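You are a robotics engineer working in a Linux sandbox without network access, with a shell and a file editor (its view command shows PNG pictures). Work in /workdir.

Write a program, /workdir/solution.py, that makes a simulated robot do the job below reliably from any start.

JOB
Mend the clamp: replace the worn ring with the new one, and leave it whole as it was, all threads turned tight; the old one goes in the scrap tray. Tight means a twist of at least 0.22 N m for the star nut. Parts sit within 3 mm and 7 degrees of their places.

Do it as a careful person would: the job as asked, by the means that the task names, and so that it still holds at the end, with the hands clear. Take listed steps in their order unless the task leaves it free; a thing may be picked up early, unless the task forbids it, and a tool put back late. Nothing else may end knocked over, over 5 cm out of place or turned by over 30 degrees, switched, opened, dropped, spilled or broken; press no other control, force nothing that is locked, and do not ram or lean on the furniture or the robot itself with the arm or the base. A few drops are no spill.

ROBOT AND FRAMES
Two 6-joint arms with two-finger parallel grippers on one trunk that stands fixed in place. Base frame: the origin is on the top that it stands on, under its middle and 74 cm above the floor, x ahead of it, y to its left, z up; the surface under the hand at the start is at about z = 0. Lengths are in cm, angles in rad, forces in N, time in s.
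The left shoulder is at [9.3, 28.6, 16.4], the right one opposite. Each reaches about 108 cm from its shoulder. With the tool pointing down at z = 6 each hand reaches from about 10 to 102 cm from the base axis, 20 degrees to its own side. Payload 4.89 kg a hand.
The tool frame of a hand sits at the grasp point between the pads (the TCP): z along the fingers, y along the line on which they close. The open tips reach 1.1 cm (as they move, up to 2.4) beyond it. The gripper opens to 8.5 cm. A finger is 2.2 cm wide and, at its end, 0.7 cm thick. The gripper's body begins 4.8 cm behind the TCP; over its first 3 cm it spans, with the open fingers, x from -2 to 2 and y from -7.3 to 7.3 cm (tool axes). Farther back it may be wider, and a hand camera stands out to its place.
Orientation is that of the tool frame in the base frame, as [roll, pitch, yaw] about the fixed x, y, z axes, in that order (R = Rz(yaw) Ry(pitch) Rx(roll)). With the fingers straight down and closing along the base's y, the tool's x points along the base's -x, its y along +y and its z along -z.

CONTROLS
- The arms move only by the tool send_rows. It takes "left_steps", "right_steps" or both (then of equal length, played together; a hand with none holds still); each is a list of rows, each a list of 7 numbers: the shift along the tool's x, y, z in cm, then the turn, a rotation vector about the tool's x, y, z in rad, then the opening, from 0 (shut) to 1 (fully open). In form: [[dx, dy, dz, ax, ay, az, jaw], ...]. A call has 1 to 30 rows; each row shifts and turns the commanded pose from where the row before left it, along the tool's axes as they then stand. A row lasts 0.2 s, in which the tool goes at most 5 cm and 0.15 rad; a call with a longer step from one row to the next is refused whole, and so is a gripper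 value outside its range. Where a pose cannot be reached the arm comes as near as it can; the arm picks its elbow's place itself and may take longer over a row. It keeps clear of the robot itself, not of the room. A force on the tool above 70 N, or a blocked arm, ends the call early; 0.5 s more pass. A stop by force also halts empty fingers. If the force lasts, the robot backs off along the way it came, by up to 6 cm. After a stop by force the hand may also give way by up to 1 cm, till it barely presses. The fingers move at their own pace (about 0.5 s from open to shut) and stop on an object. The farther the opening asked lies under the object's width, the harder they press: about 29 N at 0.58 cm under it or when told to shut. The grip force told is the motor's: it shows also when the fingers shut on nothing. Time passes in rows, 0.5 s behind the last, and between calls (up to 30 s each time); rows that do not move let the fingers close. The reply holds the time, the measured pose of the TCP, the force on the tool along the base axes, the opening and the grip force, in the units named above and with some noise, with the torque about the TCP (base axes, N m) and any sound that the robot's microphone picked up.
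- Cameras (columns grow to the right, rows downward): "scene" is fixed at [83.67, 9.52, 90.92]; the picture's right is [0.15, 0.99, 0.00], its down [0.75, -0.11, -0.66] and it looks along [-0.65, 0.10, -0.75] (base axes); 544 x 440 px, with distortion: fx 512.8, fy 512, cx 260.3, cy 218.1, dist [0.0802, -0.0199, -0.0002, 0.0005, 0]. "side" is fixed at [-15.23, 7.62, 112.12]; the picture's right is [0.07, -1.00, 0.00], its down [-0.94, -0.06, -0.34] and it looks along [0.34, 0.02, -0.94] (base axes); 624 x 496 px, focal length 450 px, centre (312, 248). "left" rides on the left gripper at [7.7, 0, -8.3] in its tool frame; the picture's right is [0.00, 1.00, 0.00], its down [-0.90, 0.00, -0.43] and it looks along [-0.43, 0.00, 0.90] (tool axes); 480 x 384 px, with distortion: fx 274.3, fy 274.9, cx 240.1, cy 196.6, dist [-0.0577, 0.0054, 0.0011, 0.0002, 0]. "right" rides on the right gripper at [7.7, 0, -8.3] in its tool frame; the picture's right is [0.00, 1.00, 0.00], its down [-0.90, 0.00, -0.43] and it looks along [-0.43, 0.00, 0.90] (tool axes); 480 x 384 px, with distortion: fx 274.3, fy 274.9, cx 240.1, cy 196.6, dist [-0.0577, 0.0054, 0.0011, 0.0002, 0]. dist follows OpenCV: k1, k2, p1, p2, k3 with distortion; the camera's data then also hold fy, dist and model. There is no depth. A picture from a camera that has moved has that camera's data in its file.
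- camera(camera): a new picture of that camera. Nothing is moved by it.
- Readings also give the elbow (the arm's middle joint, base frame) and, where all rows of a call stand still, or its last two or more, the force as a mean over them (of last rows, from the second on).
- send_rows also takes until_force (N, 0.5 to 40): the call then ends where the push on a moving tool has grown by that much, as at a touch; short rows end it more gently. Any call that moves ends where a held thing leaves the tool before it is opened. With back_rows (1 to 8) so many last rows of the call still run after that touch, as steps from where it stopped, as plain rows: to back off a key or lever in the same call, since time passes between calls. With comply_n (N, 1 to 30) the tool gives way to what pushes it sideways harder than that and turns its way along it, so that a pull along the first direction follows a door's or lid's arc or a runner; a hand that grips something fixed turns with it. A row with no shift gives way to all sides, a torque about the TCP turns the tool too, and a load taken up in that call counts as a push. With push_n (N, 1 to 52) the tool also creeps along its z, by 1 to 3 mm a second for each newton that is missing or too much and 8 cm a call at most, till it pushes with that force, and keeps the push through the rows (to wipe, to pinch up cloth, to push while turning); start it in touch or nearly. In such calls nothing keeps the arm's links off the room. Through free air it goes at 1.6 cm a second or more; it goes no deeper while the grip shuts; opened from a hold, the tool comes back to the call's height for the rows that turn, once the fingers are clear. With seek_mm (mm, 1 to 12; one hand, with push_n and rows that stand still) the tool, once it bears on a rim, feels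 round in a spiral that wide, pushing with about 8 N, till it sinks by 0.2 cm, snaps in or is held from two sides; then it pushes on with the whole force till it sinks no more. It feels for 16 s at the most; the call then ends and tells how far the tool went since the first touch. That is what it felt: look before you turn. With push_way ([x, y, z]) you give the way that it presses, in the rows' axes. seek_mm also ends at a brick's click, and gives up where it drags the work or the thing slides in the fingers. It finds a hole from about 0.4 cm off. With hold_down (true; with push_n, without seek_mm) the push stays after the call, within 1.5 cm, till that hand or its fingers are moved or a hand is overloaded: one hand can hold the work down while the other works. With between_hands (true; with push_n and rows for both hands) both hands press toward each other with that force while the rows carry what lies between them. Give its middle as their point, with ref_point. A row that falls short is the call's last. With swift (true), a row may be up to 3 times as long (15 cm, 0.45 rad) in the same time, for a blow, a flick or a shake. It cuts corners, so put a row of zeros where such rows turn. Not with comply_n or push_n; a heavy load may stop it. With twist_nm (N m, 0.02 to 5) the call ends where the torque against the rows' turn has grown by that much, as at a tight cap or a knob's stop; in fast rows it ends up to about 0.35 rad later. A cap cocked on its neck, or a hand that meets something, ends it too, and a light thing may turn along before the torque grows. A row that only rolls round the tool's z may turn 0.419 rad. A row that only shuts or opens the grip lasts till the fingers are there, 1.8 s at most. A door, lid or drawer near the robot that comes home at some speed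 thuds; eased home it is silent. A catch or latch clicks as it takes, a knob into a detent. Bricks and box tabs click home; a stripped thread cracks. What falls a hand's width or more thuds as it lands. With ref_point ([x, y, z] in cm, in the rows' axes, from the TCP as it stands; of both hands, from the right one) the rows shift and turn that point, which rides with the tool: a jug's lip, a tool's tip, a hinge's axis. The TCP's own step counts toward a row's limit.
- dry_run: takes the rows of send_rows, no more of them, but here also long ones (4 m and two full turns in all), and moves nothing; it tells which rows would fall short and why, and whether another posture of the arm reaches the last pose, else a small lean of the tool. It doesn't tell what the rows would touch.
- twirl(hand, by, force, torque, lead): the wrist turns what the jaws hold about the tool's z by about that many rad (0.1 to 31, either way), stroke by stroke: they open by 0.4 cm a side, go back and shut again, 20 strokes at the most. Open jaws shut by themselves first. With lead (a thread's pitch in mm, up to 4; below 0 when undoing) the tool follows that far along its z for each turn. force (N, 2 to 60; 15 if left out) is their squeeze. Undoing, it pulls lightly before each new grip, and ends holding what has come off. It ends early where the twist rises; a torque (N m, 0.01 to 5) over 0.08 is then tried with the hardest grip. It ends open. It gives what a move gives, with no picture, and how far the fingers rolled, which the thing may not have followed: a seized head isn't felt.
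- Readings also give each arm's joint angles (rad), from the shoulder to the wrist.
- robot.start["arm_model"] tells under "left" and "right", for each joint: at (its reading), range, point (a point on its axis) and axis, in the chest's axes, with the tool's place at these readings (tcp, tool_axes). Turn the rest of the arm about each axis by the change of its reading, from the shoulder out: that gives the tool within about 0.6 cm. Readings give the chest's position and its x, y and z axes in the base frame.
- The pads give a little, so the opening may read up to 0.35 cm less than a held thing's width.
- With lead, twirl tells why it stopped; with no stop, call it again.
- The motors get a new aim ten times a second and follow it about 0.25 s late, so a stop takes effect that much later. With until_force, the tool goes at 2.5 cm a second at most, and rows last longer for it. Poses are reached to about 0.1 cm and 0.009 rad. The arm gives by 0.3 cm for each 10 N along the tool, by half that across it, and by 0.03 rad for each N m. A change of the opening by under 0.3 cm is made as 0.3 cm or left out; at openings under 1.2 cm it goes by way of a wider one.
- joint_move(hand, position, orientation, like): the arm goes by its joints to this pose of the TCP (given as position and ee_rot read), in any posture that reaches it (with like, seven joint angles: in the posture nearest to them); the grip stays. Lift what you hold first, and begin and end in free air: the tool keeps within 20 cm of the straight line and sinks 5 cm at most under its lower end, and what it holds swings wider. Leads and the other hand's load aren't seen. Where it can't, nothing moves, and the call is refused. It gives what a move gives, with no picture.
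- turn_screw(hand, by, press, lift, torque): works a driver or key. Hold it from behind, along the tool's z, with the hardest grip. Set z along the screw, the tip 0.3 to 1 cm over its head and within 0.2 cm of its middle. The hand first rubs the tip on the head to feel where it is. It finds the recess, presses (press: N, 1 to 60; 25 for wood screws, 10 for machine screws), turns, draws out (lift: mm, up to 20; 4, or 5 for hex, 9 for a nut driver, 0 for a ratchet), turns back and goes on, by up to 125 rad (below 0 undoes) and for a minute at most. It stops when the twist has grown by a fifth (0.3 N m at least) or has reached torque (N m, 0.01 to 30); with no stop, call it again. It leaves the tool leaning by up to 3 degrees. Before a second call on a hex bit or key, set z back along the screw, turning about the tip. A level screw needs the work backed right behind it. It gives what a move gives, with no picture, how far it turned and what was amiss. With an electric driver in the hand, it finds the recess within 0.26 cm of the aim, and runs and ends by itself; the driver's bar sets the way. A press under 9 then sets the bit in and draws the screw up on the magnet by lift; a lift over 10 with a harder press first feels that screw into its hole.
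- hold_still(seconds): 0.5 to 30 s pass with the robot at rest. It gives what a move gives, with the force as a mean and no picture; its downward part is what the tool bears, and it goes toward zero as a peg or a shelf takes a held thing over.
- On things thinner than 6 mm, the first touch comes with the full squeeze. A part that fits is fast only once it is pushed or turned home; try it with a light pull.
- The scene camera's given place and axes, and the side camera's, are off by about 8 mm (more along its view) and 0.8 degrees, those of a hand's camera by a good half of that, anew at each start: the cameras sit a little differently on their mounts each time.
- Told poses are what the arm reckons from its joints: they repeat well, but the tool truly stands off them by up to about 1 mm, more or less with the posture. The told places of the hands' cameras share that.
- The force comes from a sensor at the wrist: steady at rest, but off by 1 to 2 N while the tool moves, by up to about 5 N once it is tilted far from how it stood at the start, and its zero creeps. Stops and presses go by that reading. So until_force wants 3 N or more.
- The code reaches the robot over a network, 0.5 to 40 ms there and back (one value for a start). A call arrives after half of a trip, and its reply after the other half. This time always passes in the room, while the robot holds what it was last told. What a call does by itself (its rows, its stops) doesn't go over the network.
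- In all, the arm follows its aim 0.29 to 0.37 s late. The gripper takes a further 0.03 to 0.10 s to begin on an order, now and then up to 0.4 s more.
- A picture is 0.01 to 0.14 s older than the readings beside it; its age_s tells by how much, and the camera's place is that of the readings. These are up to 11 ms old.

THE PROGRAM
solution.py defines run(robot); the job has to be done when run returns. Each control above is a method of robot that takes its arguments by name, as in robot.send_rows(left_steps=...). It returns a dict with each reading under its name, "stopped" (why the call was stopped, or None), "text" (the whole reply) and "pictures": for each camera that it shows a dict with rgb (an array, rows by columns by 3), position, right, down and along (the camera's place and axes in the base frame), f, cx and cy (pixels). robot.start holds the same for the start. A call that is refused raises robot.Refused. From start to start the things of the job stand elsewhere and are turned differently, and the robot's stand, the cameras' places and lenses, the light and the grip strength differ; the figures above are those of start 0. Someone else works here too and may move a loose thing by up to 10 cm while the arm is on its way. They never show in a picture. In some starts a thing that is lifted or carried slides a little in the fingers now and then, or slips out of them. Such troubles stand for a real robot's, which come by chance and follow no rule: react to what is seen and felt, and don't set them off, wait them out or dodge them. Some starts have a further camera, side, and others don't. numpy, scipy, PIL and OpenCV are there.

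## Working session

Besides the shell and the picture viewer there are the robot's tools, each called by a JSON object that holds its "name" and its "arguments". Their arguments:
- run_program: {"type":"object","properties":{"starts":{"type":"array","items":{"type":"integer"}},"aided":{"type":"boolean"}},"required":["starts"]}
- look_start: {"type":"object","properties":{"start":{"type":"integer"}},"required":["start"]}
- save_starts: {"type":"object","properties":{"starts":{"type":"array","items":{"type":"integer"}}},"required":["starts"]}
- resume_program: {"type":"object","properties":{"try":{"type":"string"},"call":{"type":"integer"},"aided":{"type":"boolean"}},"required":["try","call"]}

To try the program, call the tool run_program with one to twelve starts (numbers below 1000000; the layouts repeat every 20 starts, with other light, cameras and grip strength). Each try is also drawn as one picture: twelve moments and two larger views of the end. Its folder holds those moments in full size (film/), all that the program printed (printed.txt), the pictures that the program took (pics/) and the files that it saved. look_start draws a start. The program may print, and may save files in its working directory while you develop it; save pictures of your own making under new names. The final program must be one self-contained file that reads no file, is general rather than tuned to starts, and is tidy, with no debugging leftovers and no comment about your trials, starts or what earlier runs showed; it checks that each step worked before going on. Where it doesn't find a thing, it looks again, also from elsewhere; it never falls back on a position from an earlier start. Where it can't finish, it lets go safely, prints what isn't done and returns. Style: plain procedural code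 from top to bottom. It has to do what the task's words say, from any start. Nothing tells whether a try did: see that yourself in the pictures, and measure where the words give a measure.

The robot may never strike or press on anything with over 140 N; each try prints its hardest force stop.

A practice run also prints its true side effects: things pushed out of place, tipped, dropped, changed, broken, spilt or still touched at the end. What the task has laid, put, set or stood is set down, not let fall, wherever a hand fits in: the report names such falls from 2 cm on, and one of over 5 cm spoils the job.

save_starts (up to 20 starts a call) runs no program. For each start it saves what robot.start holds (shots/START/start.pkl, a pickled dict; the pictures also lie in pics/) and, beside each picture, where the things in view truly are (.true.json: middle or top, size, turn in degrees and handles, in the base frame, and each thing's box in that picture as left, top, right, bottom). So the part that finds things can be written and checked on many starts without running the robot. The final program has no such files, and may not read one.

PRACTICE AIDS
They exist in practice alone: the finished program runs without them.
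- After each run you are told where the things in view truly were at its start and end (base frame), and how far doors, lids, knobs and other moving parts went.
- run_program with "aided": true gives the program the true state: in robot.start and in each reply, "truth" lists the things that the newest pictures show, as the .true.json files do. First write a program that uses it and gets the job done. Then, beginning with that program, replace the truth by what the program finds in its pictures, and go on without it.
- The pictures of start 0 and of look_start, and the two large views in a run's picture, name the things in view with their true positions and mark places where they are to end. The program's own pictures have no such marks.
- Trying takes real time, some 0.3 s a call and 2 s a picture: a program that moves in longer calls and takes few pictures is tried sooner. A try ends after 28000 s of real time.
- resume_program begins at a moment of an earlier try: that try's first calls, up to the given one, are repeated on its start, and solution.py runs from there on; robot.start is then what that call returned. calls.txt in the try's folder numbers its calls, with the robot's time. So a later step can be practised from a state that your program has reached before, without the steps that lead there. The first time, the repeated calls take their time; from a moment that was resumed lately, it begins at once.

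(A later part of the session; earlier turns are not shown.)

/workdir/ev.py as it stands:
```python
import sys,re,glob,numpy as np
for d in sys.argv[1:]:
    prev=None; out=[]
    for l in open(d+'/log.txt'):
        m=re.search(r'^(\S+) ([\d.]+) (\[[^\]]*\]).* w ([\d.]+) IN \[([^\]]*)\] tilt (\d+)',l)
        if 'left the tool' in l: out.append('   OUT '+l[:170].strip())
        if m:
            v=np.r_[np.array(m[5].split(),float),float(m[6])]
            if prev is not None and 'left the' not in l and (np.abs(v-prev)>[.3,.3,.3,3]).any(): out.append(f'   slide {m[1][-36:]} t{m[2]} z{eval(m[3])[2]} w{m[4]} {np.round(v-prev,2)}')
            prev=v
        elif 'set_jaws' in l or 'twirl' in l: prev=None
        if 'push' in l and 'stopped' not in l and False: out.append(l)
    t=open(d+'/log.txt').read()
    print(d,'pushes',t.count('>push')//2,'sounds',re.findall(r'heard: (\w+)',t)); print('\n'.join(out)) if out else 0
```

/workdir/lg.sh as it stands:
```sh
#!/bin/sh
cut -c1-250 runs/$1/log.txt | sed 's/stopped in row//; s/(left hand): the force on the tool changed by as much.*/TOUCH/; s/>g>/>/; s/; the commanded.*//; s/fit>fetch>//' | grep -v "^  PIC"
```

```bash
cd /workdir; python3 ev.py runs/026_* | cut -c1-170; for s in 1 55 64 71 73 76; do echo == $s; ./lg.sh 026_start$s | grep -E "= (examine|hunt|best_aim|free_spot|search_bench|seen_on_clamp)|None|dry" | cut -c1-190; done
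```

```text
runs/026_start1 pushes 3 sounds ['pop', 'snap']
runs/026_start55 pushes 3 sounds ['pop', 'snap']
   slide fit>slide_on>feel_down t404.8 z9.74 w3.48 [-0.09 -0.05 -0.52  0.  ]
   slide fit>slide_on>feel_down t484.8 z13.32 w2.6 [-0.08 -0.02  0.1   4.  ]
runs/026_start64 pushes 2 sounds ['pop', 'snap']
   OUT fit>fetch>pick_up>rise 472.9 [14.0, -8.5, 11.22] F [0.1, 0.1, -0.4] w 0.0 IN [-0.08  0.21  9.72] tilt 0 | stopped in row 5 (left hand): the held thing left the too
   slide fit>fetch>pick_up>park>travel t783.6 z20.01 w3.73 [ 4.0e-02  0.0e+00 -2.0e-02  2.8e+01]
   slide fit>fetch>pick_up>park>travel t785.4 z17.96 w3.73 [-2.0e-02  5.0e-02 -1.0e-02 -2.8e+01]
runs/026_start65 pushes 1 sounds ['pop', 'snap']
runs/026_start67 pushes 2 sounds ['pop', 'snap']
runs/026_start71 pushes 1 sounds ['pop', 'snap']
   OUT fit>snap_guard 512.4 [27.54, 2.92, 11.95] F [0.6, 0.2, 0.2] w 2.85  | stopped in row 4 (left hand): the held thing left the tool; the commanded pose is now the mea
runs/026_start72 pushes 2 sounds ['pop', 'snap']
runs/026_start73 pushes 2 sounds ['pop', 'snap']
   slide fit>fetch>pick_up>park>travel t391.6 z20.05 w3.59 [-0.07  0.08  0.   17.  ]
   slide fit>fetch>pick_up>park>travel t394.0 z17.94 w3.59 [ 3.0e-02  0.0e+00 -1.0e-02 -1.7e+01]
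   OUT fit>snap_guard 494.4 [22.48, 8.02, 12.04] F [0.0, -0.2, -0.2] w 2.81  | head pan, tilt: [0.274, 1.201] / stopped in row 4 (left hand): the held thing left the tool
runs/026_start74 pushes 2 sounds ['pop', 'snap']
   slide fit>slide_on>push t508.4 z15.82 w3.73 [-0.02  0.05  0.03 -4.  ]
runs/026_start76 pushes 2 sounds ['pop', 'snap']
   slide fit>fetch>pick_up>park>travel t392.5 z19.98 w3.57 [ 0.02  0.02 -0.06 16.  ]
   slide fit>fetch>pick_up>park>travel t394.3 z17.99 w3.57 [ -0.05  -0.07   0.07 -17.  ]
runs/026_start77 pushes 2 sounds ['pop', 'snap']
runs/026_start80 pushes 2 sounds ['pop', 'snap']
   OUT fit>snap_guard 454.8 [22.56, 7.94, 12.25] F [-0.5, -0.4, 0.2] w 2.81  | stopped in row 4 (left hand): the held thing left the tool; the commanded pose is now the m
   slide fit>slide_on>travel t482.4 z17.97 w2.58 [-0.06  0.08  0.2   4.  ]
== 1
  = search_bench scrap tray [(0.8857879371692738, array([ 26.5 , -25.75,   3.  ,   0.  ,   0.  ,   1.61])), (0.6151855960488319, array([ 26.25, -28.75,   3.  ,   0.  ,   0.  ,   1.61]))] tru
  = search_bench new ring [(0.8060268627272712, array([17.  , -0.5 ,  1.35,  0.  ,  0.  ,  0.  ])), (0.12130673815606982, array([-4.  , 17.5 ,  1.35,  0.  ,  0.  ,  0.  ]))] true [16.9  -0.5
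  = search_bench scrap tray [(0.8650624640285968, array([ 26.5 , -25.75,   3.  ,   0.  ,   0.  ,   1.61])), (0.5197571455077691, array([ 26.5 , -27.75,   3.  ,   0.  ,   0.  ,   1.61]))] tru
  = search_bench new ring [(0.8304324535762563, array([17.  , -0.5 ,  1.35,  0.  ,  0.  ,  0.  ])), (0.05990590378686982, array([-3.5 , 18.  ,  1.35,  0.  ,  0.  ,  0.  ]))] true [16.9  -0.5
  = free_spot star nut (array([27.54, 12.99,  2.4 ,  0.  ,  0.  , -1.57]), array([27.54, 12.99,  2.9 , -1.57,  0.  ])) true [ 27.5  -2.   17.3 -80.    1. ] cpu 0.3
  = free_spot clamp arm (array([ 12.54, -11.01,   1.8 ,   0.  ,   0.  ,  -1.57]), array([ 12.55, -13.51,   2.55,  -1.57,   0.  ])) true [ 27.5   -2.04  17.2  -90.     1.  ] cpu 0.4
  = free_spot chip guard (array([33.54, 23.49,  1.9 ,  0.  ,  0.  , -1.57]), array([33.54, 23.49,  2.4 , -1.57,  0.  ])) true [ 27.6   -2.    17.45 -90.     0.  ] cpu 1.7
  = best_aim scrap tray [ 26.5  -25.75   3.15  -1.54   0.  ] true [ 26.5 -26.    3.  -90.    0. ] cpu 0.0
  = best_aim new ring [17.  -0.5  2.7  0.   0. ] true [16.9  -0.5   1.38  6.    0.  ] cpu 0.1
  = seen_on_clamp new ring [27.54 -2.01  8.22 -0.    0.   -1.57] true [ 27.6   -2.     8.38 -83.     0.  ] cpu 1.5
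  = best_aim chip guard [33.63 23.5   2.4  -1.46  0.  ] true [ 33.6   23.4    1.95 -91.     0.  ] cpu 0.1
  = seen_on_clamp chip guard [27.51 -2.01  8.84 -0.01  0.01 -1.57] true [  27.5    -2.      8.95 -105.      0.  ] cpu 0.9
  = best_aim clamp arm [ 12.56 -13.48   2.55  -1.57   0.  ] true [ 12.5  -10.94   1.8  -90.     0.  ] cpu 0.0
  = seen_on_clamp clamp arm [27.55 -2.   12.22  0.    0.01 -1.57] true [ 27.5   -2.04  12.2  -90.     1.  ] cpu 2.4
  = best_aim star nut [27.55 12.98  2.9  -1.57  0.  ] true [27.5 13.   2.4 90.   0. ] cpu 0.0
  = seen_on_clamp star nut [27.51 -2.   14.63 -0.01  0.   -1.6 ] true [27.5 -2.  14.6 88.   0. ] cpu 0.3
== 55
  = search_bench scrap tray [(0.9571779429912567, array([ 21.5 , -11.25,   3.  ,   0.  ,   0.  ,   1.54])), (0.4485877037499231, array([21.5 , -8.5 ,  3.  ,  0.  ,  0.  ,  1.54]))] true [ 21
  = search_bench new ring [(0.9133336171507835, array([6.75, 6.75, 1.35, 0.  , 0.  , 0.  ])), (0.049353376592328274, array([-7.5 , 15.  ,  1.35,  0.  ,  0.  ,  0.  ]))] true [  6.8    6.9   
  = free_spot star nut (array([31.49, 27.91,  2.4 ,  0.  ,  0.  , -1.57]), array([31.49, 27.91,  2.9 , -1.57,  0.  ])) true [ 22.5  13.   17.4 -61.    1. ] cpu 0.3
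  = free_spot clamp arm (array([35.99, 14.41,  1.8 ,  0.  ,  0.  , -1.57]), array([35.98, 11.91,  2.55, -1.57,  0.  ])) true [ 22.6   12.96  17.2  -90.     1.  ] cpu 0.4
  = free_spot chip guard (array([-4.51, 14.41,  1.9 ,  0.  ,  0.  , -1.57]), array([-4.51, 14.41,  2.4 , -1.57,  0.  ])) true [ 22.4   13.    17.35 -90.     0.  ] cpu 0.5
  = best_aim scrap tray [ 21.5  -11.25   3.15  -1.61   0.  ] true [ 21.5 -11.    3.  -90.    0. ] cpu 0.0
  = best_aim new ring [ 6.75  6.75  2.7  -2.36  0.  ] true [  6.8    6.9    1.38 162.     0.  ] cpu 0.1
  = seen_on_clamp new ring [22.5  12.92  8.19  0.   -0.01 -1.57] true [  22.5    13.      8.38 -165.      0.  ] cpu 1.0
  = best_aim chip guard [-4.54 14.36  2.4  -1.57  0.  ] true [ -4.5   14.4    1.95 -90.     0.  ] cpu 0.1
  = seen_on_clamp chip guard [22.5  12.9   8.84 -0.01 -0.   -1.57] true [ 22.5   13.     8.95 -93.     0.  ] cpu 1.1
  = best_aim clamp arm [36.01 11.93  2.55 -1.58  0.  ] true [ 36.    14.56   1.8  -90.     0.  ] cpu 0.0
  = seen_on_clamp clamp arm [22.51 12.91 12.2  -0.    0.01 -1.58] true [ 22.5   12.96  12.2  -90.     1.  ] cpu 2.3
  = best_aim star nut [31.41 27.87  2.9  -1.56  0.  ] true [31.4 28.   2.4 91.   0. ] cpu 0.0
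  = seen_lying star nut None true [40.1 29.4  2.4 87.   0. ] cpu 0.2
  = examine star nut None true [40.1 29.4  2.4 87.   0. ] cpu 6.2
  = search_bench star nut [(0.6891354620456696, array([40.25, 29.  ,  2.4 ,  0.  ,  0.  ,  0.42])), (0.12834650717277724, array([44.04, -5.06,  2.31,  1.16, -0.32, -0.91]))] true [40.1 29.4 
  = examine star nut [40.15 29.27  2.5   0.   -0.    0.49] true [40.1 29.4  2.4 87.   0. ] cpu 7.3
  = hunt star nut [40.15 29.27  2.5   0.   -0.    0.49] true [40.1 29.4  2.4 87.   0. ] cpu 45.2
  = best_aim star nut [40.15 29.27  3.   -1.61  0.  ] true [40.1 29.4  2.4 87.   0. ] cpu 0.0
  = seen_on_clamp star nut [22.48 12.91 14.59 -0.    0.   -0.6 ] true [22.5 13.  14.6 86.   0. ] cpu 0.3
== 64
  = search_bench scrap tray [(0.7822971898131074, array([ 26.  , -21.  ,   3.  ,   0.  ,   0.  ,   1.54])), (0.22926416248083115, array([ 26.  , -27.5 ,   3.  ,   0.  ,   0.  ,   1.61]))] tr
  = search_bench new ring [(0.8215216994285583, array([22.  , 21.25,  1.35,  0.  ,  0.  ,  0.  ])), (0.12501613853172464, array([-3.75, 17.75,  1.35,  0.  ,  0.  ,  0.  ]))] true [ 21.9   21
  = free_spot star nut (array([14.  ,  5.99,  2.4 ,  0.  ,  0.  , -1.58]), array([14.  ,  5.99,  2.9 , -1.58,  0.  ])) true [ 27.5   3.   17.3 -71.    1. ] cpu 0.3
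  = free_spot clamp arm (array([14.  , -6.01,  1.8 ,  0.  ,  0.  , -1.58]), array([13.97, -8.51,  2.55, -1.58,  0.  ])) true [ 27.5    2.96  17.3  -90.     1.  ] cpu 0.4
  = free_spot chip guard (array([32.  , 17.99,  1.9 ,  0.  ,  0.  , -1.58]), array([32.  , 17.99,  2.4 , -1.58,  0.  ])) true [ 27.6    3.    17.55 -90.     0.  ] cpu 0.4
  = best_aim scrap tray [ 26.   -21.     3.15  -1.61   0.  ] true [ 26.5 -21.    3.  -90.    0. ] cpu 0.0
  = best_aim new ring [22.   21.25  2.7  -1.57  0.  ] true [ 21.9   21.1    1.38 135.     0.  ] cpu 0.1
  = seen_on_clamp new ring [27.52  2.99  8.23  0.    0.   -1.58] true [ 27.5    3.     8.38 135.     0.  ] cpu 1.0
  = best_aim chip guard [32.14 18.06  2.4  -1.55  0.  ] true [ 32.1   18.     1.95 -90.     0.  ] cpu 0.1
  = seen_on_clamp chip guard [27.53  3.    8.87 -0.   -0.01 -1.58] true [ 27.5    3.     8.95 -99.     0.  ] cpu 1.2
  = best_aim clamp arm [14.03 -8.47  2.55 -1.59  0.  ] true [ 14.    -6.04   1.8  -90.     0.  ] cpu 0.0
  = seen_on_clamp clamp arm None true [ 13.22  -5.18   1.8  -74.     0.  ] cpu 2.1
  = search_bench clamp arm [(0.6255270838737488, array([21.58,  3.81,  1.31,  1.57,  0.  , -1.54])), (0.5866599977016449, array([ 49.66, -17.9 ,   1.31,   1.57,   0.  ,   1.82]))] true [ 13.
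  = examine clamp arm None true [ 13.22  -5.18   1.8  -74.     0.  ] cpu 9.3
  = examine clamp arm None true [ 13.22  -5.18   1.8  -74.     0.  ] cpu 9.5
  = examine clamp arm [13.28 -5.13  1.8   0.   -0.   -1.3 ] true [ 13.22  -5.18   1.8  -74.     0.  ] cpu 10.2
  = hunt clamp arm [13.28 -5.13  1.8   0.   -0.   -1.3 ] true [ 13.22  -5.18   1.8  -74.     0.  ] cpu 78.4
  = best_aim clamp arm [13.93 -7.55  2.55 -1.3   0.  ] true [ 13.22  -5.18   1.8  -74.     0.  ] cpu 0.0
  = seen_on_clamp clamp arm [27.53  2.99 12.19 -0.    0.   -1.59] true [ 27.46   2.96  12.2  -91.     1.  ] cpu 2.1
  = best_aim star nut [14.05  6.04  2.9  -1.47  0.  ] true [14.   6.   2.4 97.   0. ] cpu 0.0
  = seen_lying star nut None true [ 8.8 -0.1  2.4 97.   0. ] cpu 0.2
  = examine star nut None true [ 8.8 -0.1  2.4 97.   0. ] cpu 6.0
  = search_bench star nut [(0.7512719333171844, array([8.75, 0.  , 2.4 , 0.  , 0.  , 0.63])), (0.2333054955768756, array([49.  , 16.89,  2.31,  1.16,  0.32, -0.14]))] true [ 8.8 -0.1  2.4 97
  = examine star nut [8.79 0.01 2.44 0.   0.   0.62] true [ 8.8 -0.1  2.4 97.   0. ] cpu 7.0
  = hunt star nut [8.79 0.01 2.44 0.   0.   0.62] true [ 8.8 -0.1  2.4 97.   0. ] cpu 44.8
  = best_aim star nut [ 9.53 -0.32  2.73 -3.57 -0.5 ] true [ 8.8 -0.1  2.4 97.   0. ] cpu 0.1
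  dry left hand would fall short: row 8 (row 8: the arm would meet the robot's body; short by 3.5 cm and 0.0 rad; no clear posture reaches the last pose fro
  dry left hand would fall short: row 8 (row 8: the arm would meet the robot's body; short by 1.6 cm and 0.0 rad; no clear posture reaches the last pose fro
  dry left hand would fall short: row 8 (row 8: the arm would meet the robot's body; short by 4.8 cm and 0.0 rad; no clear posture reaches the last pose fro
  = free_spot star nut (array([30.5 , 17.99,  2.4 ,  0.  ,  0.  , -1.58]), array([30.51, 18.8 ,  2.69, -1.58, -0.5 ])) true [ 8.7 -0.1 17.7 97.   1. ] cpu 0.8
  = examine star nut [30.54 17.82  2.42  0.   -0.    0.52] true [  30.5   17.8    2.4 -150.     0. ] cpu 6.7
  = best_aim star nut [30.54 17.82  2.92 -1.57  0.  ] true [  30.5   17.8    2.4 -150.     0. ] cpu 0.0
  = seen_on_clamp star nut [27.54  2.99 14.58  0.01 -0.   -1.6 ] true [  27.5    3.    14.6 -152.     0. ] cpu 0.4
== 71
  = search_bench scrap tray [(0.7842802476079668, array([ 26.5 , -21.  ,   3.  ,   0.  ,   0.  ,   1.61])), (0.24556869676300258, array([ 25.75, -33.5 ,   3.  ,   0.  ,   0.  ,   1.54]))] tr
  = search_bench new ring [(0.828378227353096, array([30.  , 21.25,  1.35,  0.  ,  0.  ,  0.  ])), (0.13557078058856667, array([-7.25, 15.  ,  1.35,  0.  ,  0.  ,  0.  ]))] true [ 30.1   21.
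  = free_spot star nut (array([12.56,  8.9 ,  2.4 ,  0.  ,  0.  , -1.57]), array([12.56,  8.9 ,  2.9 , -1.57,  0.  ])) true [ 27.5   3.   17.6 -70.    0. ] cpu 0.3
  = free_spot clamp arm (array([14.06, -6.1 ,  1.8 ,  0.  ,  0.  , -1.57]), array([14.05, -8.6 ,  2.55, -1.57,  0.  ])) true [ 27.5    3.06  17.2  -90.     1.  ] cpu 0.4
  = free_spot chip guard (array([41.06, 16.4 ,  1.9 ,  0.  ,  0.  , -1.57]), array([41.06, 16.4 ,  2.4 , -1.57,  0.  ])) true [ 27.6    3.    17.45 -90.     0.  ] cpu 0.4
  = best_aim scrap tray [ 26.5  -21.     3.15  -1.54   0.  ] true [ 26.5 -21.    3.  -90.    0. ] cpu 0.0
  = best_aim new ring [30.   21.25  2.7  -1.57  0.  ] true [ 30.1   21.4    1.38 139.     0.  ] cpu 0.1
  = seen_lying new ring None true [ 35.8   17.6    1.38 143.     0.  ] cpu 0.1
  = examine new ring None true [ 35.8   17.6    1.38 143.     0.  ] cpu 1.1
  = search_bench new ring [(0.7750806212425232, array([36.  , 17.75,  1.35,  0.  ,  0.  ,  0.  ])), (0.29734246122340363, array([-5.15, 16.75,  2.16,  1.19,  0.  , -1.57]))] true [ 35.8   17
  = examine new ring [35.87 17.5   1.44  0.    0.    0.11] true [ 35.8   17.6    1.38 143.     0.  ] cpu 1.8
  = hunt new ring [35.87 17.5   1.44  0.    0.    0.11] true [ 35.8   17.6    1.38 143.     0.  ] cpu 9.5
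  = best_aim new ring [35.87 17.5   2.79 -0.29  0.  ] true [ 35.8   17.6    1.38 143.     0.  ] cpu 0.1
  = seen_on_clamp new ring [27.55  2.91  8.13  0.   -0.   -1.57] true [27.5   3.    8.38 71.    0.  ] cpu 1.1
  = best_aim chip guard [41.09 16.37  2.4  -1.51  0.  ] true [ 41.    16.4    1.95 -90.     0.  ] cpu 0.1
  = seen_on_clamp chip guard [27.54  2.91  8.86 -0.   -0.   -1.57] true [ 27.5    3.     8.95 -97.     0.  ] cpu 1.2
  = best_aim clamp arm [14.09 -8.55  2.55 -1.58  0.  ] true [ 14.    -5.94   1.8  -90.     0.  ] cpu 0.0
  = seen_on_clamp clamp arm [27.59  2.91 12.21 -0.    0.01 -1.57] true [ 27.5    2.96  12.2  -90.     1.  ] cpu 2.6
  = best_aim star nut [12.55  8.88  2.9  -1.57  0.  ] true [12.5  8.9  2.4 91.   0. ] cpu 0.1
  = seen_on_clamp star nut [27.56  2.91 14.63 -0.    0.01 -1.59] true [27.5  3.  14.6 89.   0. ] cpu 0.4
== 73
  = search_bench scrap tray [(0.8300260094304881, array([ 21.75, -16.  ,   3.  ,   0.  ,   0.  ,   1.61])), (0.28605665123275203, array([ 21.  , -28.5 ,   3.  ,   0.  ,   0.  ,   1.54]))] tr
  = search_bench new ring [(0.9821174542109172, array([26.  , 31.75,  1.35,  0.  ,  0.  ,  0.  ])), (0.9715278943379722, array([26.  , 32.  ,  1.35,  0.  ,  0.  ,  0.  ]))] true [26.1  31.7 
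  = free_spot star nut (array([ 8.97, 12.52,  2.4 ,  0.  ,  0.  , -1.56]), array([ 8.97, 12.52,  2.9 , -1.56,  0.  ])) true [ 22.5   8.   17.3 -70.    0. ] cpu 0.3
  = free_spot clamp arm (array([34.47, -2.48,  1.8 ,  0.  ,  0.  , -1.56]), array([34.49, -4.98,  2.55, -1.56,  0.  ])) true [ 22.5    8.06  17.3  -90.     0.  ] cpu 0.4
  = free_spot chip guard (array([26.97, 21.52,  1.9 ,  0.  ,  0.  , -1.56]), array([26.97, 21.52,  2.4 , -1.56,  0.  ])) true [ 22.5    8.    17.45 -90.     0.  ] cpu 0.4
  = best_aim scrap tray [ 21.75 -16.     3.15  -1.54   0.  ] true [ 21.5 -16.    3.  -90.    0. ] cpu 0.0
  dry left hand would fall short: row 7 (row 7: the arm would meet the robot's body; short by 3.2 cm and 0.0 rad; no clear posture reaches the last pose fro
  dry left hand would fall short: row 7 (row 7: the arm would meet the robot's body; short by 3.2 cm and 0.0 rad; no clear posture reaches the last pose fro
  dry left hand would fall short: row 7 (row 7: the arm would meet the robot's body; short by 3.2 cm and 0.0 rad; no clear posture reaches the last pose fro
  dry left hand would fall short: row 7 (row 7: the arm would meet the robot's body; short by 3.2 cm and 0.0 rad; no clear posture reaches the last pose fro
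  dry left hand would fall short: row 7 (row 7: the arm would meet the robot's body; short by 3.2 cm and 0.0 rad; no clear posture reaches the last pose fro
  dry left hand would fall short: row 7 (row 7: the arm would meet the robot's body; short by 3.2 cm and 0.0 rad; no clear posture reaches the last pose fro
  dry left hand would fall short: row 7 (row 7: the arm would meet the robot's body; short by 6.4 cm and 0.0 rad; no clear posture reaches the last pose fro
  dry left hand would fall short: row 7 (row 7: the arm would meet the robot's body; short by 6.3 cm and 0.0 rad; no clear posture reaches the last pose fro
  dry left hand would fall short: row 8 (row 8: the arm would meet the robot's body; short by 3.3 cm and 0.0 rad; no clear posture reaches the last pose fro
  dry left hand would fall short: row 8 (row 8: the arm would meet the robot's body; short by 3.3 cm and 0.0 rad; no clear posture reaches the last pose fro
  dry left hand would fall short: row 9 (row 9: the arm would meet the robot's body; short by 3.2 cm and 0.0 rad; no clear posture reaches the last pose fro
  dry left hand would fall short: row 9 (row 9: the arm would meet the robot's body; short by 3.2 cm and 0.0 rad; no clear posture reaches the last pose fro
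  dry left hand would fall short: row 9 (row 9: the arm would meet the robot's body; short by 3.2 cm and 0.0 rad; no clear posture reaches the last pose fro
  dry left hand would fall short: row 10 (row 10: the arm would meet the robot's body; short by 3.2 cm and 0.0 rad; no clear posture reaches the last pose f
  = best_aim new ring [26.   31.25  2.62 -1.57  0.3 ] true [26.1  31.7   1.38 56.    0.  ] cpu 0.5
  dry left hand would fall short: row 7, 8, 9, 10, 11 (row 7: the arm would meet the other arm; short by 11.1 cm and 0.349 rad; another posture of the arm r
  = free_spot new ring (array([  8.97, -14.48,   1.35,   0.  ,   0.  ,  -1.56]), array([  8.98, -14.98,   2.62,  -1.56,   0.3 ])) true [26.1  31.8  16.88 55.    0.  ] cpu 0.5
  = examine new ring [  9.04 -14.46   1.45   0.     0.     0.  ] true [  9.1  -14.5    1.38  56.     0.  ] cpu 1.8
  = best_aim new ring [  9.04 -14.46   2.8   -1.57   0.  ] true [  9.1  -14.5    1.38  56.     0.  ] cpu 0.1
  = seen_on_clamp new ring [22.47  8.04  8.38  0.   -0.01 -1.56] true [22.5   8.    8.38 56.    0.  ] cpu 0.9
  = best_aim chip guard [27.01 21.46  2.4  -1.6   0.  ] true [ 27.1   21.5    1.95 -91.     0.  ] cpu 0.1
  = seen_on_clamp chip guard [22.47  8.    8.88 -0.    0.01 -1.56] true [ 22.5    8.     8.95 -83.     0.  ] cpu 1.3
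  = best_aim clamp arm [34.56 -5.08  2.55 -1.56  0.  ] true [ 34.6   -2.64   1.8  -90.     0.  ] cpu 0.0
  = seen_on_clamp clamp arm [22.47  8.01 12.27  0.01  0.02 -1.55] true [ 22.54   7.96  12.2  -89.     1.  ] cpu 2.4
  = best_aim star nut [ 8.98 12.42  2.9  -1.57  0.  ] true [ 9.  12.4  2.4 90.   0. ] cpu 0.1
  = seen_on_clamp star nut [22.45  8.02 14.65  0.    0.   -0.61] true [22.5  8.  14.6 84.   0. ] cpu 0.3
== 76
  = search_bench scrap tray [(0.8132146994272869, array([ 26.25, -21.  ,   3.  ,   0.  ,   0.  ,   1.61])), (0.2870147183180185, array([ 25.75, -33.75,   3.  ,   0.  ,   0.  ,   1.54]))] tru
  = search_bench new ring [(0.7861126214265823, array([13.25, 20.  ,  1.35,  0.  ,  0.  ,  0.  ])), (0.4830425754189491, array([12.5 , 20.25,  1.35,  0.  ,  0.  ,  0.  ]))] true [13.2  20.2 
  = free_spot star nut (array([27.53, 17.91,  2.4 ,  0.  ,  0.  , -1.57]), array([27.53, 17.91,  2.9 , -1.57,  0.  ])) true [ 27.5   3.   17.4 -69.    0. ] cpu 0.3
  = free_spot clamp arm (array([41.03,  1.41,  1.8 ,  0.  ,  0.  , -1.57]), array([41.03, -1.09,  2.55, -1.57,  0.  ])) true [ 27.4    3.06  17.2  -90.     1.  ] cpu 0.4
  = free_spot chip guard (array([12.53,  8.91,  1.9 ,  0.  ,  0.  , -1.57]), array([12.53,  8.91,  2.4 , -1.57,  0.  ])) true [ 27.5    3.    17.45 -90.     0.  ] cpu 0.4
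  = best_aim scrap tray [ 26.25 -21.     3.15  -1.54   0.  ] true [ 26.5 -21.    3.  -90.    0. ] cpu 0.0
  = best_aim new ring [13.25 19.5   2.62 -1.57  0.3 ] true [13.2  20.2   1.38  5.    0.  ] cpu 0.4
  = free_spot new ring (array([38.03, 16.41,  1.35,  0.  ,  0.  , -1.57]), array([38.03, 15.91,  2.62, -1.57,  0.3 ])) true [13.3  20.3  16.68  5.    1.  ] cpu 0.5
  = examine new ring [38.1  16.25  1.41  0.    0.    0.  ] true [38.   16.3   1.38  6.    0.  ] cpu 1.7
  = best_aim new ring [38.1  16.25  2.76 -1.57  0.  ] true [38.   16.3   1.38  6.    0.  ] cpu 0.1
  = seen_on_clamp new ring [27.55  2.93  8.13  0.   -0.   -1.57] true [27.5   3.    8.38  6.    0.  ] cpu 0.9
  = best_aim chip guard [12.5   8.98  2.4  -1.61  0.  ] true [ 12.5    9.     1.95 -90.     0.  ] cpu 0.1
  = seen_on_clamp chip guard [27.54  2.93  8.78 -0.    0.   -1.57] true [ 27.5    3.     8.95 -79.     0.  ] cpu 1.3
  = best_aim clamp arm [41.11 -1.03  2.55 -1.57  0.  ] true [ 41.     1.46   1.8  -90.     0.  ] cpu 0.0
  = seen_on_clamp clamp arm [27.54  2.92 12.13  0.    0.01 -1.58] true [ 27.5    2.96  12.2  -90.     1.  ] cpu 2.5
  = best_aim star nut [27.56 17.95  2.9  -1.56  0.  ] true [27.5 18.   2.4 90.   0. ] cpu 0.0
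  = seen_on_clamp star nut [27.55  2.93 14.56 -0.    0.   -1.47] true [27.5  3.  14.6 96.   0. ] cpu 0.3
```

```bash
cd /workdir && grep -E "= (find_clamp|calibrate)" runs/026_start1/log.txt | cut -c1-200; grep -c calibrate runs/026_*/log.txt | tr '\n' ' '; ./lg.sh 026_start64 | grep -A60 "held thing left" | cut -c1-160 | head -50
```

```text
  = find_clamp  [27.4  -6.6   1.2   0.    0.    1.54] true  cpu 2.2
  = calibrate  (array([-0.19,  0.12,  1.42,  0.  , -0.  , -0.  ]), array([27.54, -6.99,  1.2 ,  0.  ,  0.  ,  1.57])) true  cpu 2.0
  = find_clamp  [27.4  -2.2   1.2   0.    0.   -1.54] true  cpu 6.1
  = calibrate  (array([-0.24,  0.09,  1.44, -0.  , -0.  , -0.  ]), array([27.54, -2.01,  1.2 ,  0.  ,  0.  , -1.57])) true  cpu 2.2
runs/026_start1/log.txt:2 runs/026_start55/log.txt:1 runs/026_start64/log.txt:1 runs/026_start65/log.txt:1 runs/026_start67/log.txt:1 runs/026_start71/log.txt:1 runs/026_start72/log.txt:1 runs/026_start73/log.txt:1 runs/026_start74/log.txt:1 runs/026_start76/log.txt:1 runs/026_start77/log.txt:1 runs/026_start80/log.txt:1 pick_up>rise 472.9 [14.0, -8.5, 11.22] F [0.1, 0.1, -0.4] w 0.0 IN [-0.08  0.21  9.72] tilt 0 |  5 (left hand): the held thing left the tool
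pick_up>rise 474.0 [14.0, -8.5, 11.22] F [-0.1, 0.1, -0.4] w 0.0 IN [-0.12  0.22  9.72] tilt 0 | 
free_the_hand 475.5 [14.0, -8.5, 11.22] F [0.1, 0.2, -0.4] w 0.0  | 
free_the_hand>set_jaws 477.0 [14.0, -8.5, 11.22] F [0.2, -0.1, -0.4] w 4.0  | 
free_the_hand>rise 479.1 [13.96, -8.44, 18.06] F [0.4, 0.2, -0.8] w 4.0  | 
fetch>locate>seen_on_clamp>travel 480.9 [27.48, 3.01, 17.94] F [0.5, -0.4, -0.4] w 4.0  | 
  = seen_on_clamp clamp arm None true [ 13.22  -5.18   1.8  -74.     0.  ] cpu 2.1
locate>hunt>look_round>travel 485.9 [33.88, 27.01, 36.0] F [0.5, -0.7, -0.7] w 4.0  | 
locate>hunt>look_round>travel 488.5 [27.39, 2.97, 35.96] F [0.2, 0.5, -0.2] w 4.0  | 
locate>hunt>look_round>travel 489.9 [27.98, -7.99, 35.97] F [0.5, 0.7, -0.2] w 4.0  | 
locate>hunt>look_round>travel 491.5 [27.51, 3.07, 35.99] F [0.8, 0.2, -0.2] w 4.0  | 
locate>hunt>look_round>travel 496.5 [17.91, -1.03, 35.97] F [0.5, 0.4, -0.2] w 4.0  | 
  = search_bench clamp arm [(0.6255270838737488, array([21.58,  3.81,  1.31,  1.57,  0.  , -1.54])), (0.5866599977016449, array([ 49.66, -17.9 ,   1.31,   1.57,
locate>hunt>g>examine>set_jaws 528.2 [17.91, -1.02, 35.96] F [0.6, 0.7, -0.4] w 8.47  | 
g>hunt>examine>travel 534.7 [22.0, 0.18, 18.83] F [0.3, 0.4, 0.6] w 8.47  | 
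locate>hunt>g>examine 535.5 [21.99, 0.18, 18.94] F [0.5, 0.6, -0.2] w 8.47  | 
g>hunt>examine>travel 538.9 [22.06, 0.26, 18.91] F [0.6, 0.1, -0.2] w 8.47  | 
locate>hunt>g>examine 539.7 [22.05, 0.25, 19.0] F [0.6, 0.1, -0.5] w 8.47  | 
g>hunt>examine>travel 543.1 [21.97, 0.25, 18.96] F [0.5, 0.0, -0.2] w 8.47  | 
locate>hunt>g>examine 543.9 [21.97, 0.25, 18.96] F [0.8, -0.1, 0.1] w 8.47  | 
    search clamp arm 0.48 [22.57  4.57  1.8   0.    0.   -1.61]
    refine 0.44 [22.72  4.56  1.44] [ 10.51   3.26 -92.44]
    search clamp arm 0.44 [22.3  -3.48  3.56 -0.    0.21  1.57]
    refine 0.35 [22.32 -3.48  3.35] [-9.62 12.61 89.88]
    search clamp arm 0.40 [22.4  -2.7   2.07 -0.   -0.21  1.64]
    refine 0.34 [22.44 -2.61  2.16] [-11.44 -12.21  93.63]
    search clamp arm 0.59 [21.28 -2.26  1.31 -1.57  0.    1.54]
    refine 0.41 [21.54 -2.29  1.33] [-85.81   0.46  88.65]
    search clamp arm 0.60 [23.08 -2.73  1.31  1.57  0.    1.54]
    refine 0.45 [23.38 -2.56  1.19] [92.85  1.83 89.15]
  = examine clamp arm None true [ 13.22  -5.18   1.8  -74.     0.  ] cpu 9.3
g>hunt>examine>travel 557.8 [27.47, 3.0, 19.95] F [-0.2, 0.0, -0.8] w 8.47  | 
g>hunt>examine>travel 560.2 [46.46, -12.79, 18.98] F [0.7, 0.1, -0.6] w 8.47  | 
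locate>hunt>g>examine 561.1 [46.45, -12.77, 19.01] F [0.2, 0.5, -0.6] w 8.47  | 
g>hunt>examine>travel 564.5 [46.39, -12.72, 18.98] F [0.0, 0.2, -0.2] w 8.47  | 
locate>hunt>g>examine 565.3 [46.39, -12.72, 18.99] F [0.1, 0.3, -0.4] w 8.47  | 
g>hunt>examine>travel 568.6 [46.38, -12.74, 19.01] F [0.8, 0.5, -0.6] w 8.47  | 
locate>hunt>g>examine 569.5 [46.37, -12.74, 19.01] F [0.5, -0.2, -0.1] w 8.47  | 
    search clamp arm 0.30 [ 48.06 -11.34   1.8    0.     0.    -1.19]
    search clamp arm 0.41 [ 51.31 -17.56   3.56  -0.     0.21   1.78]
    refine 0.37 [ 51.29 -17.52   3.74] [ -8.17  12.3  102.53]
    search clamp arm 0.35 [ 49.95 -10.53   2.07   0.    -0.21  -1.43]
    search clamp arm 0.45 [ 48.17 -17.89   1.31  -1.57   0.     1.82]
    refine 0.31 [ 48.11 -17.79   1.17] [-81.81  -1.42 104.08]
    search clamp arm 0.44 [46.14 -9.75  1.31  1.57  0.   -1.33]
    refine 0.28 [45.95 -9.92  1.4 ] [ 72.79  -2.3  -75.21]
  = examine clamp arm None true [ 13.22  -5.18   1.8  -74.     0.  ] cpu 9.5
g>hunt>examine>travel 583.7 [27.53, 3.02, 20.01] F [0.6, -0.4, 0.1] w 8.47  | 
g>hunt>examine>travel 586.1 [14.25, -8.72, 19.05] F [0.8, -0.1, 0.2] w 8.47  | 
locate>hunt>g>examine 587.0 [14.26, -8.74, 19.06] F [0.6, 0.6, -0.5] w 8.47  | 
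```

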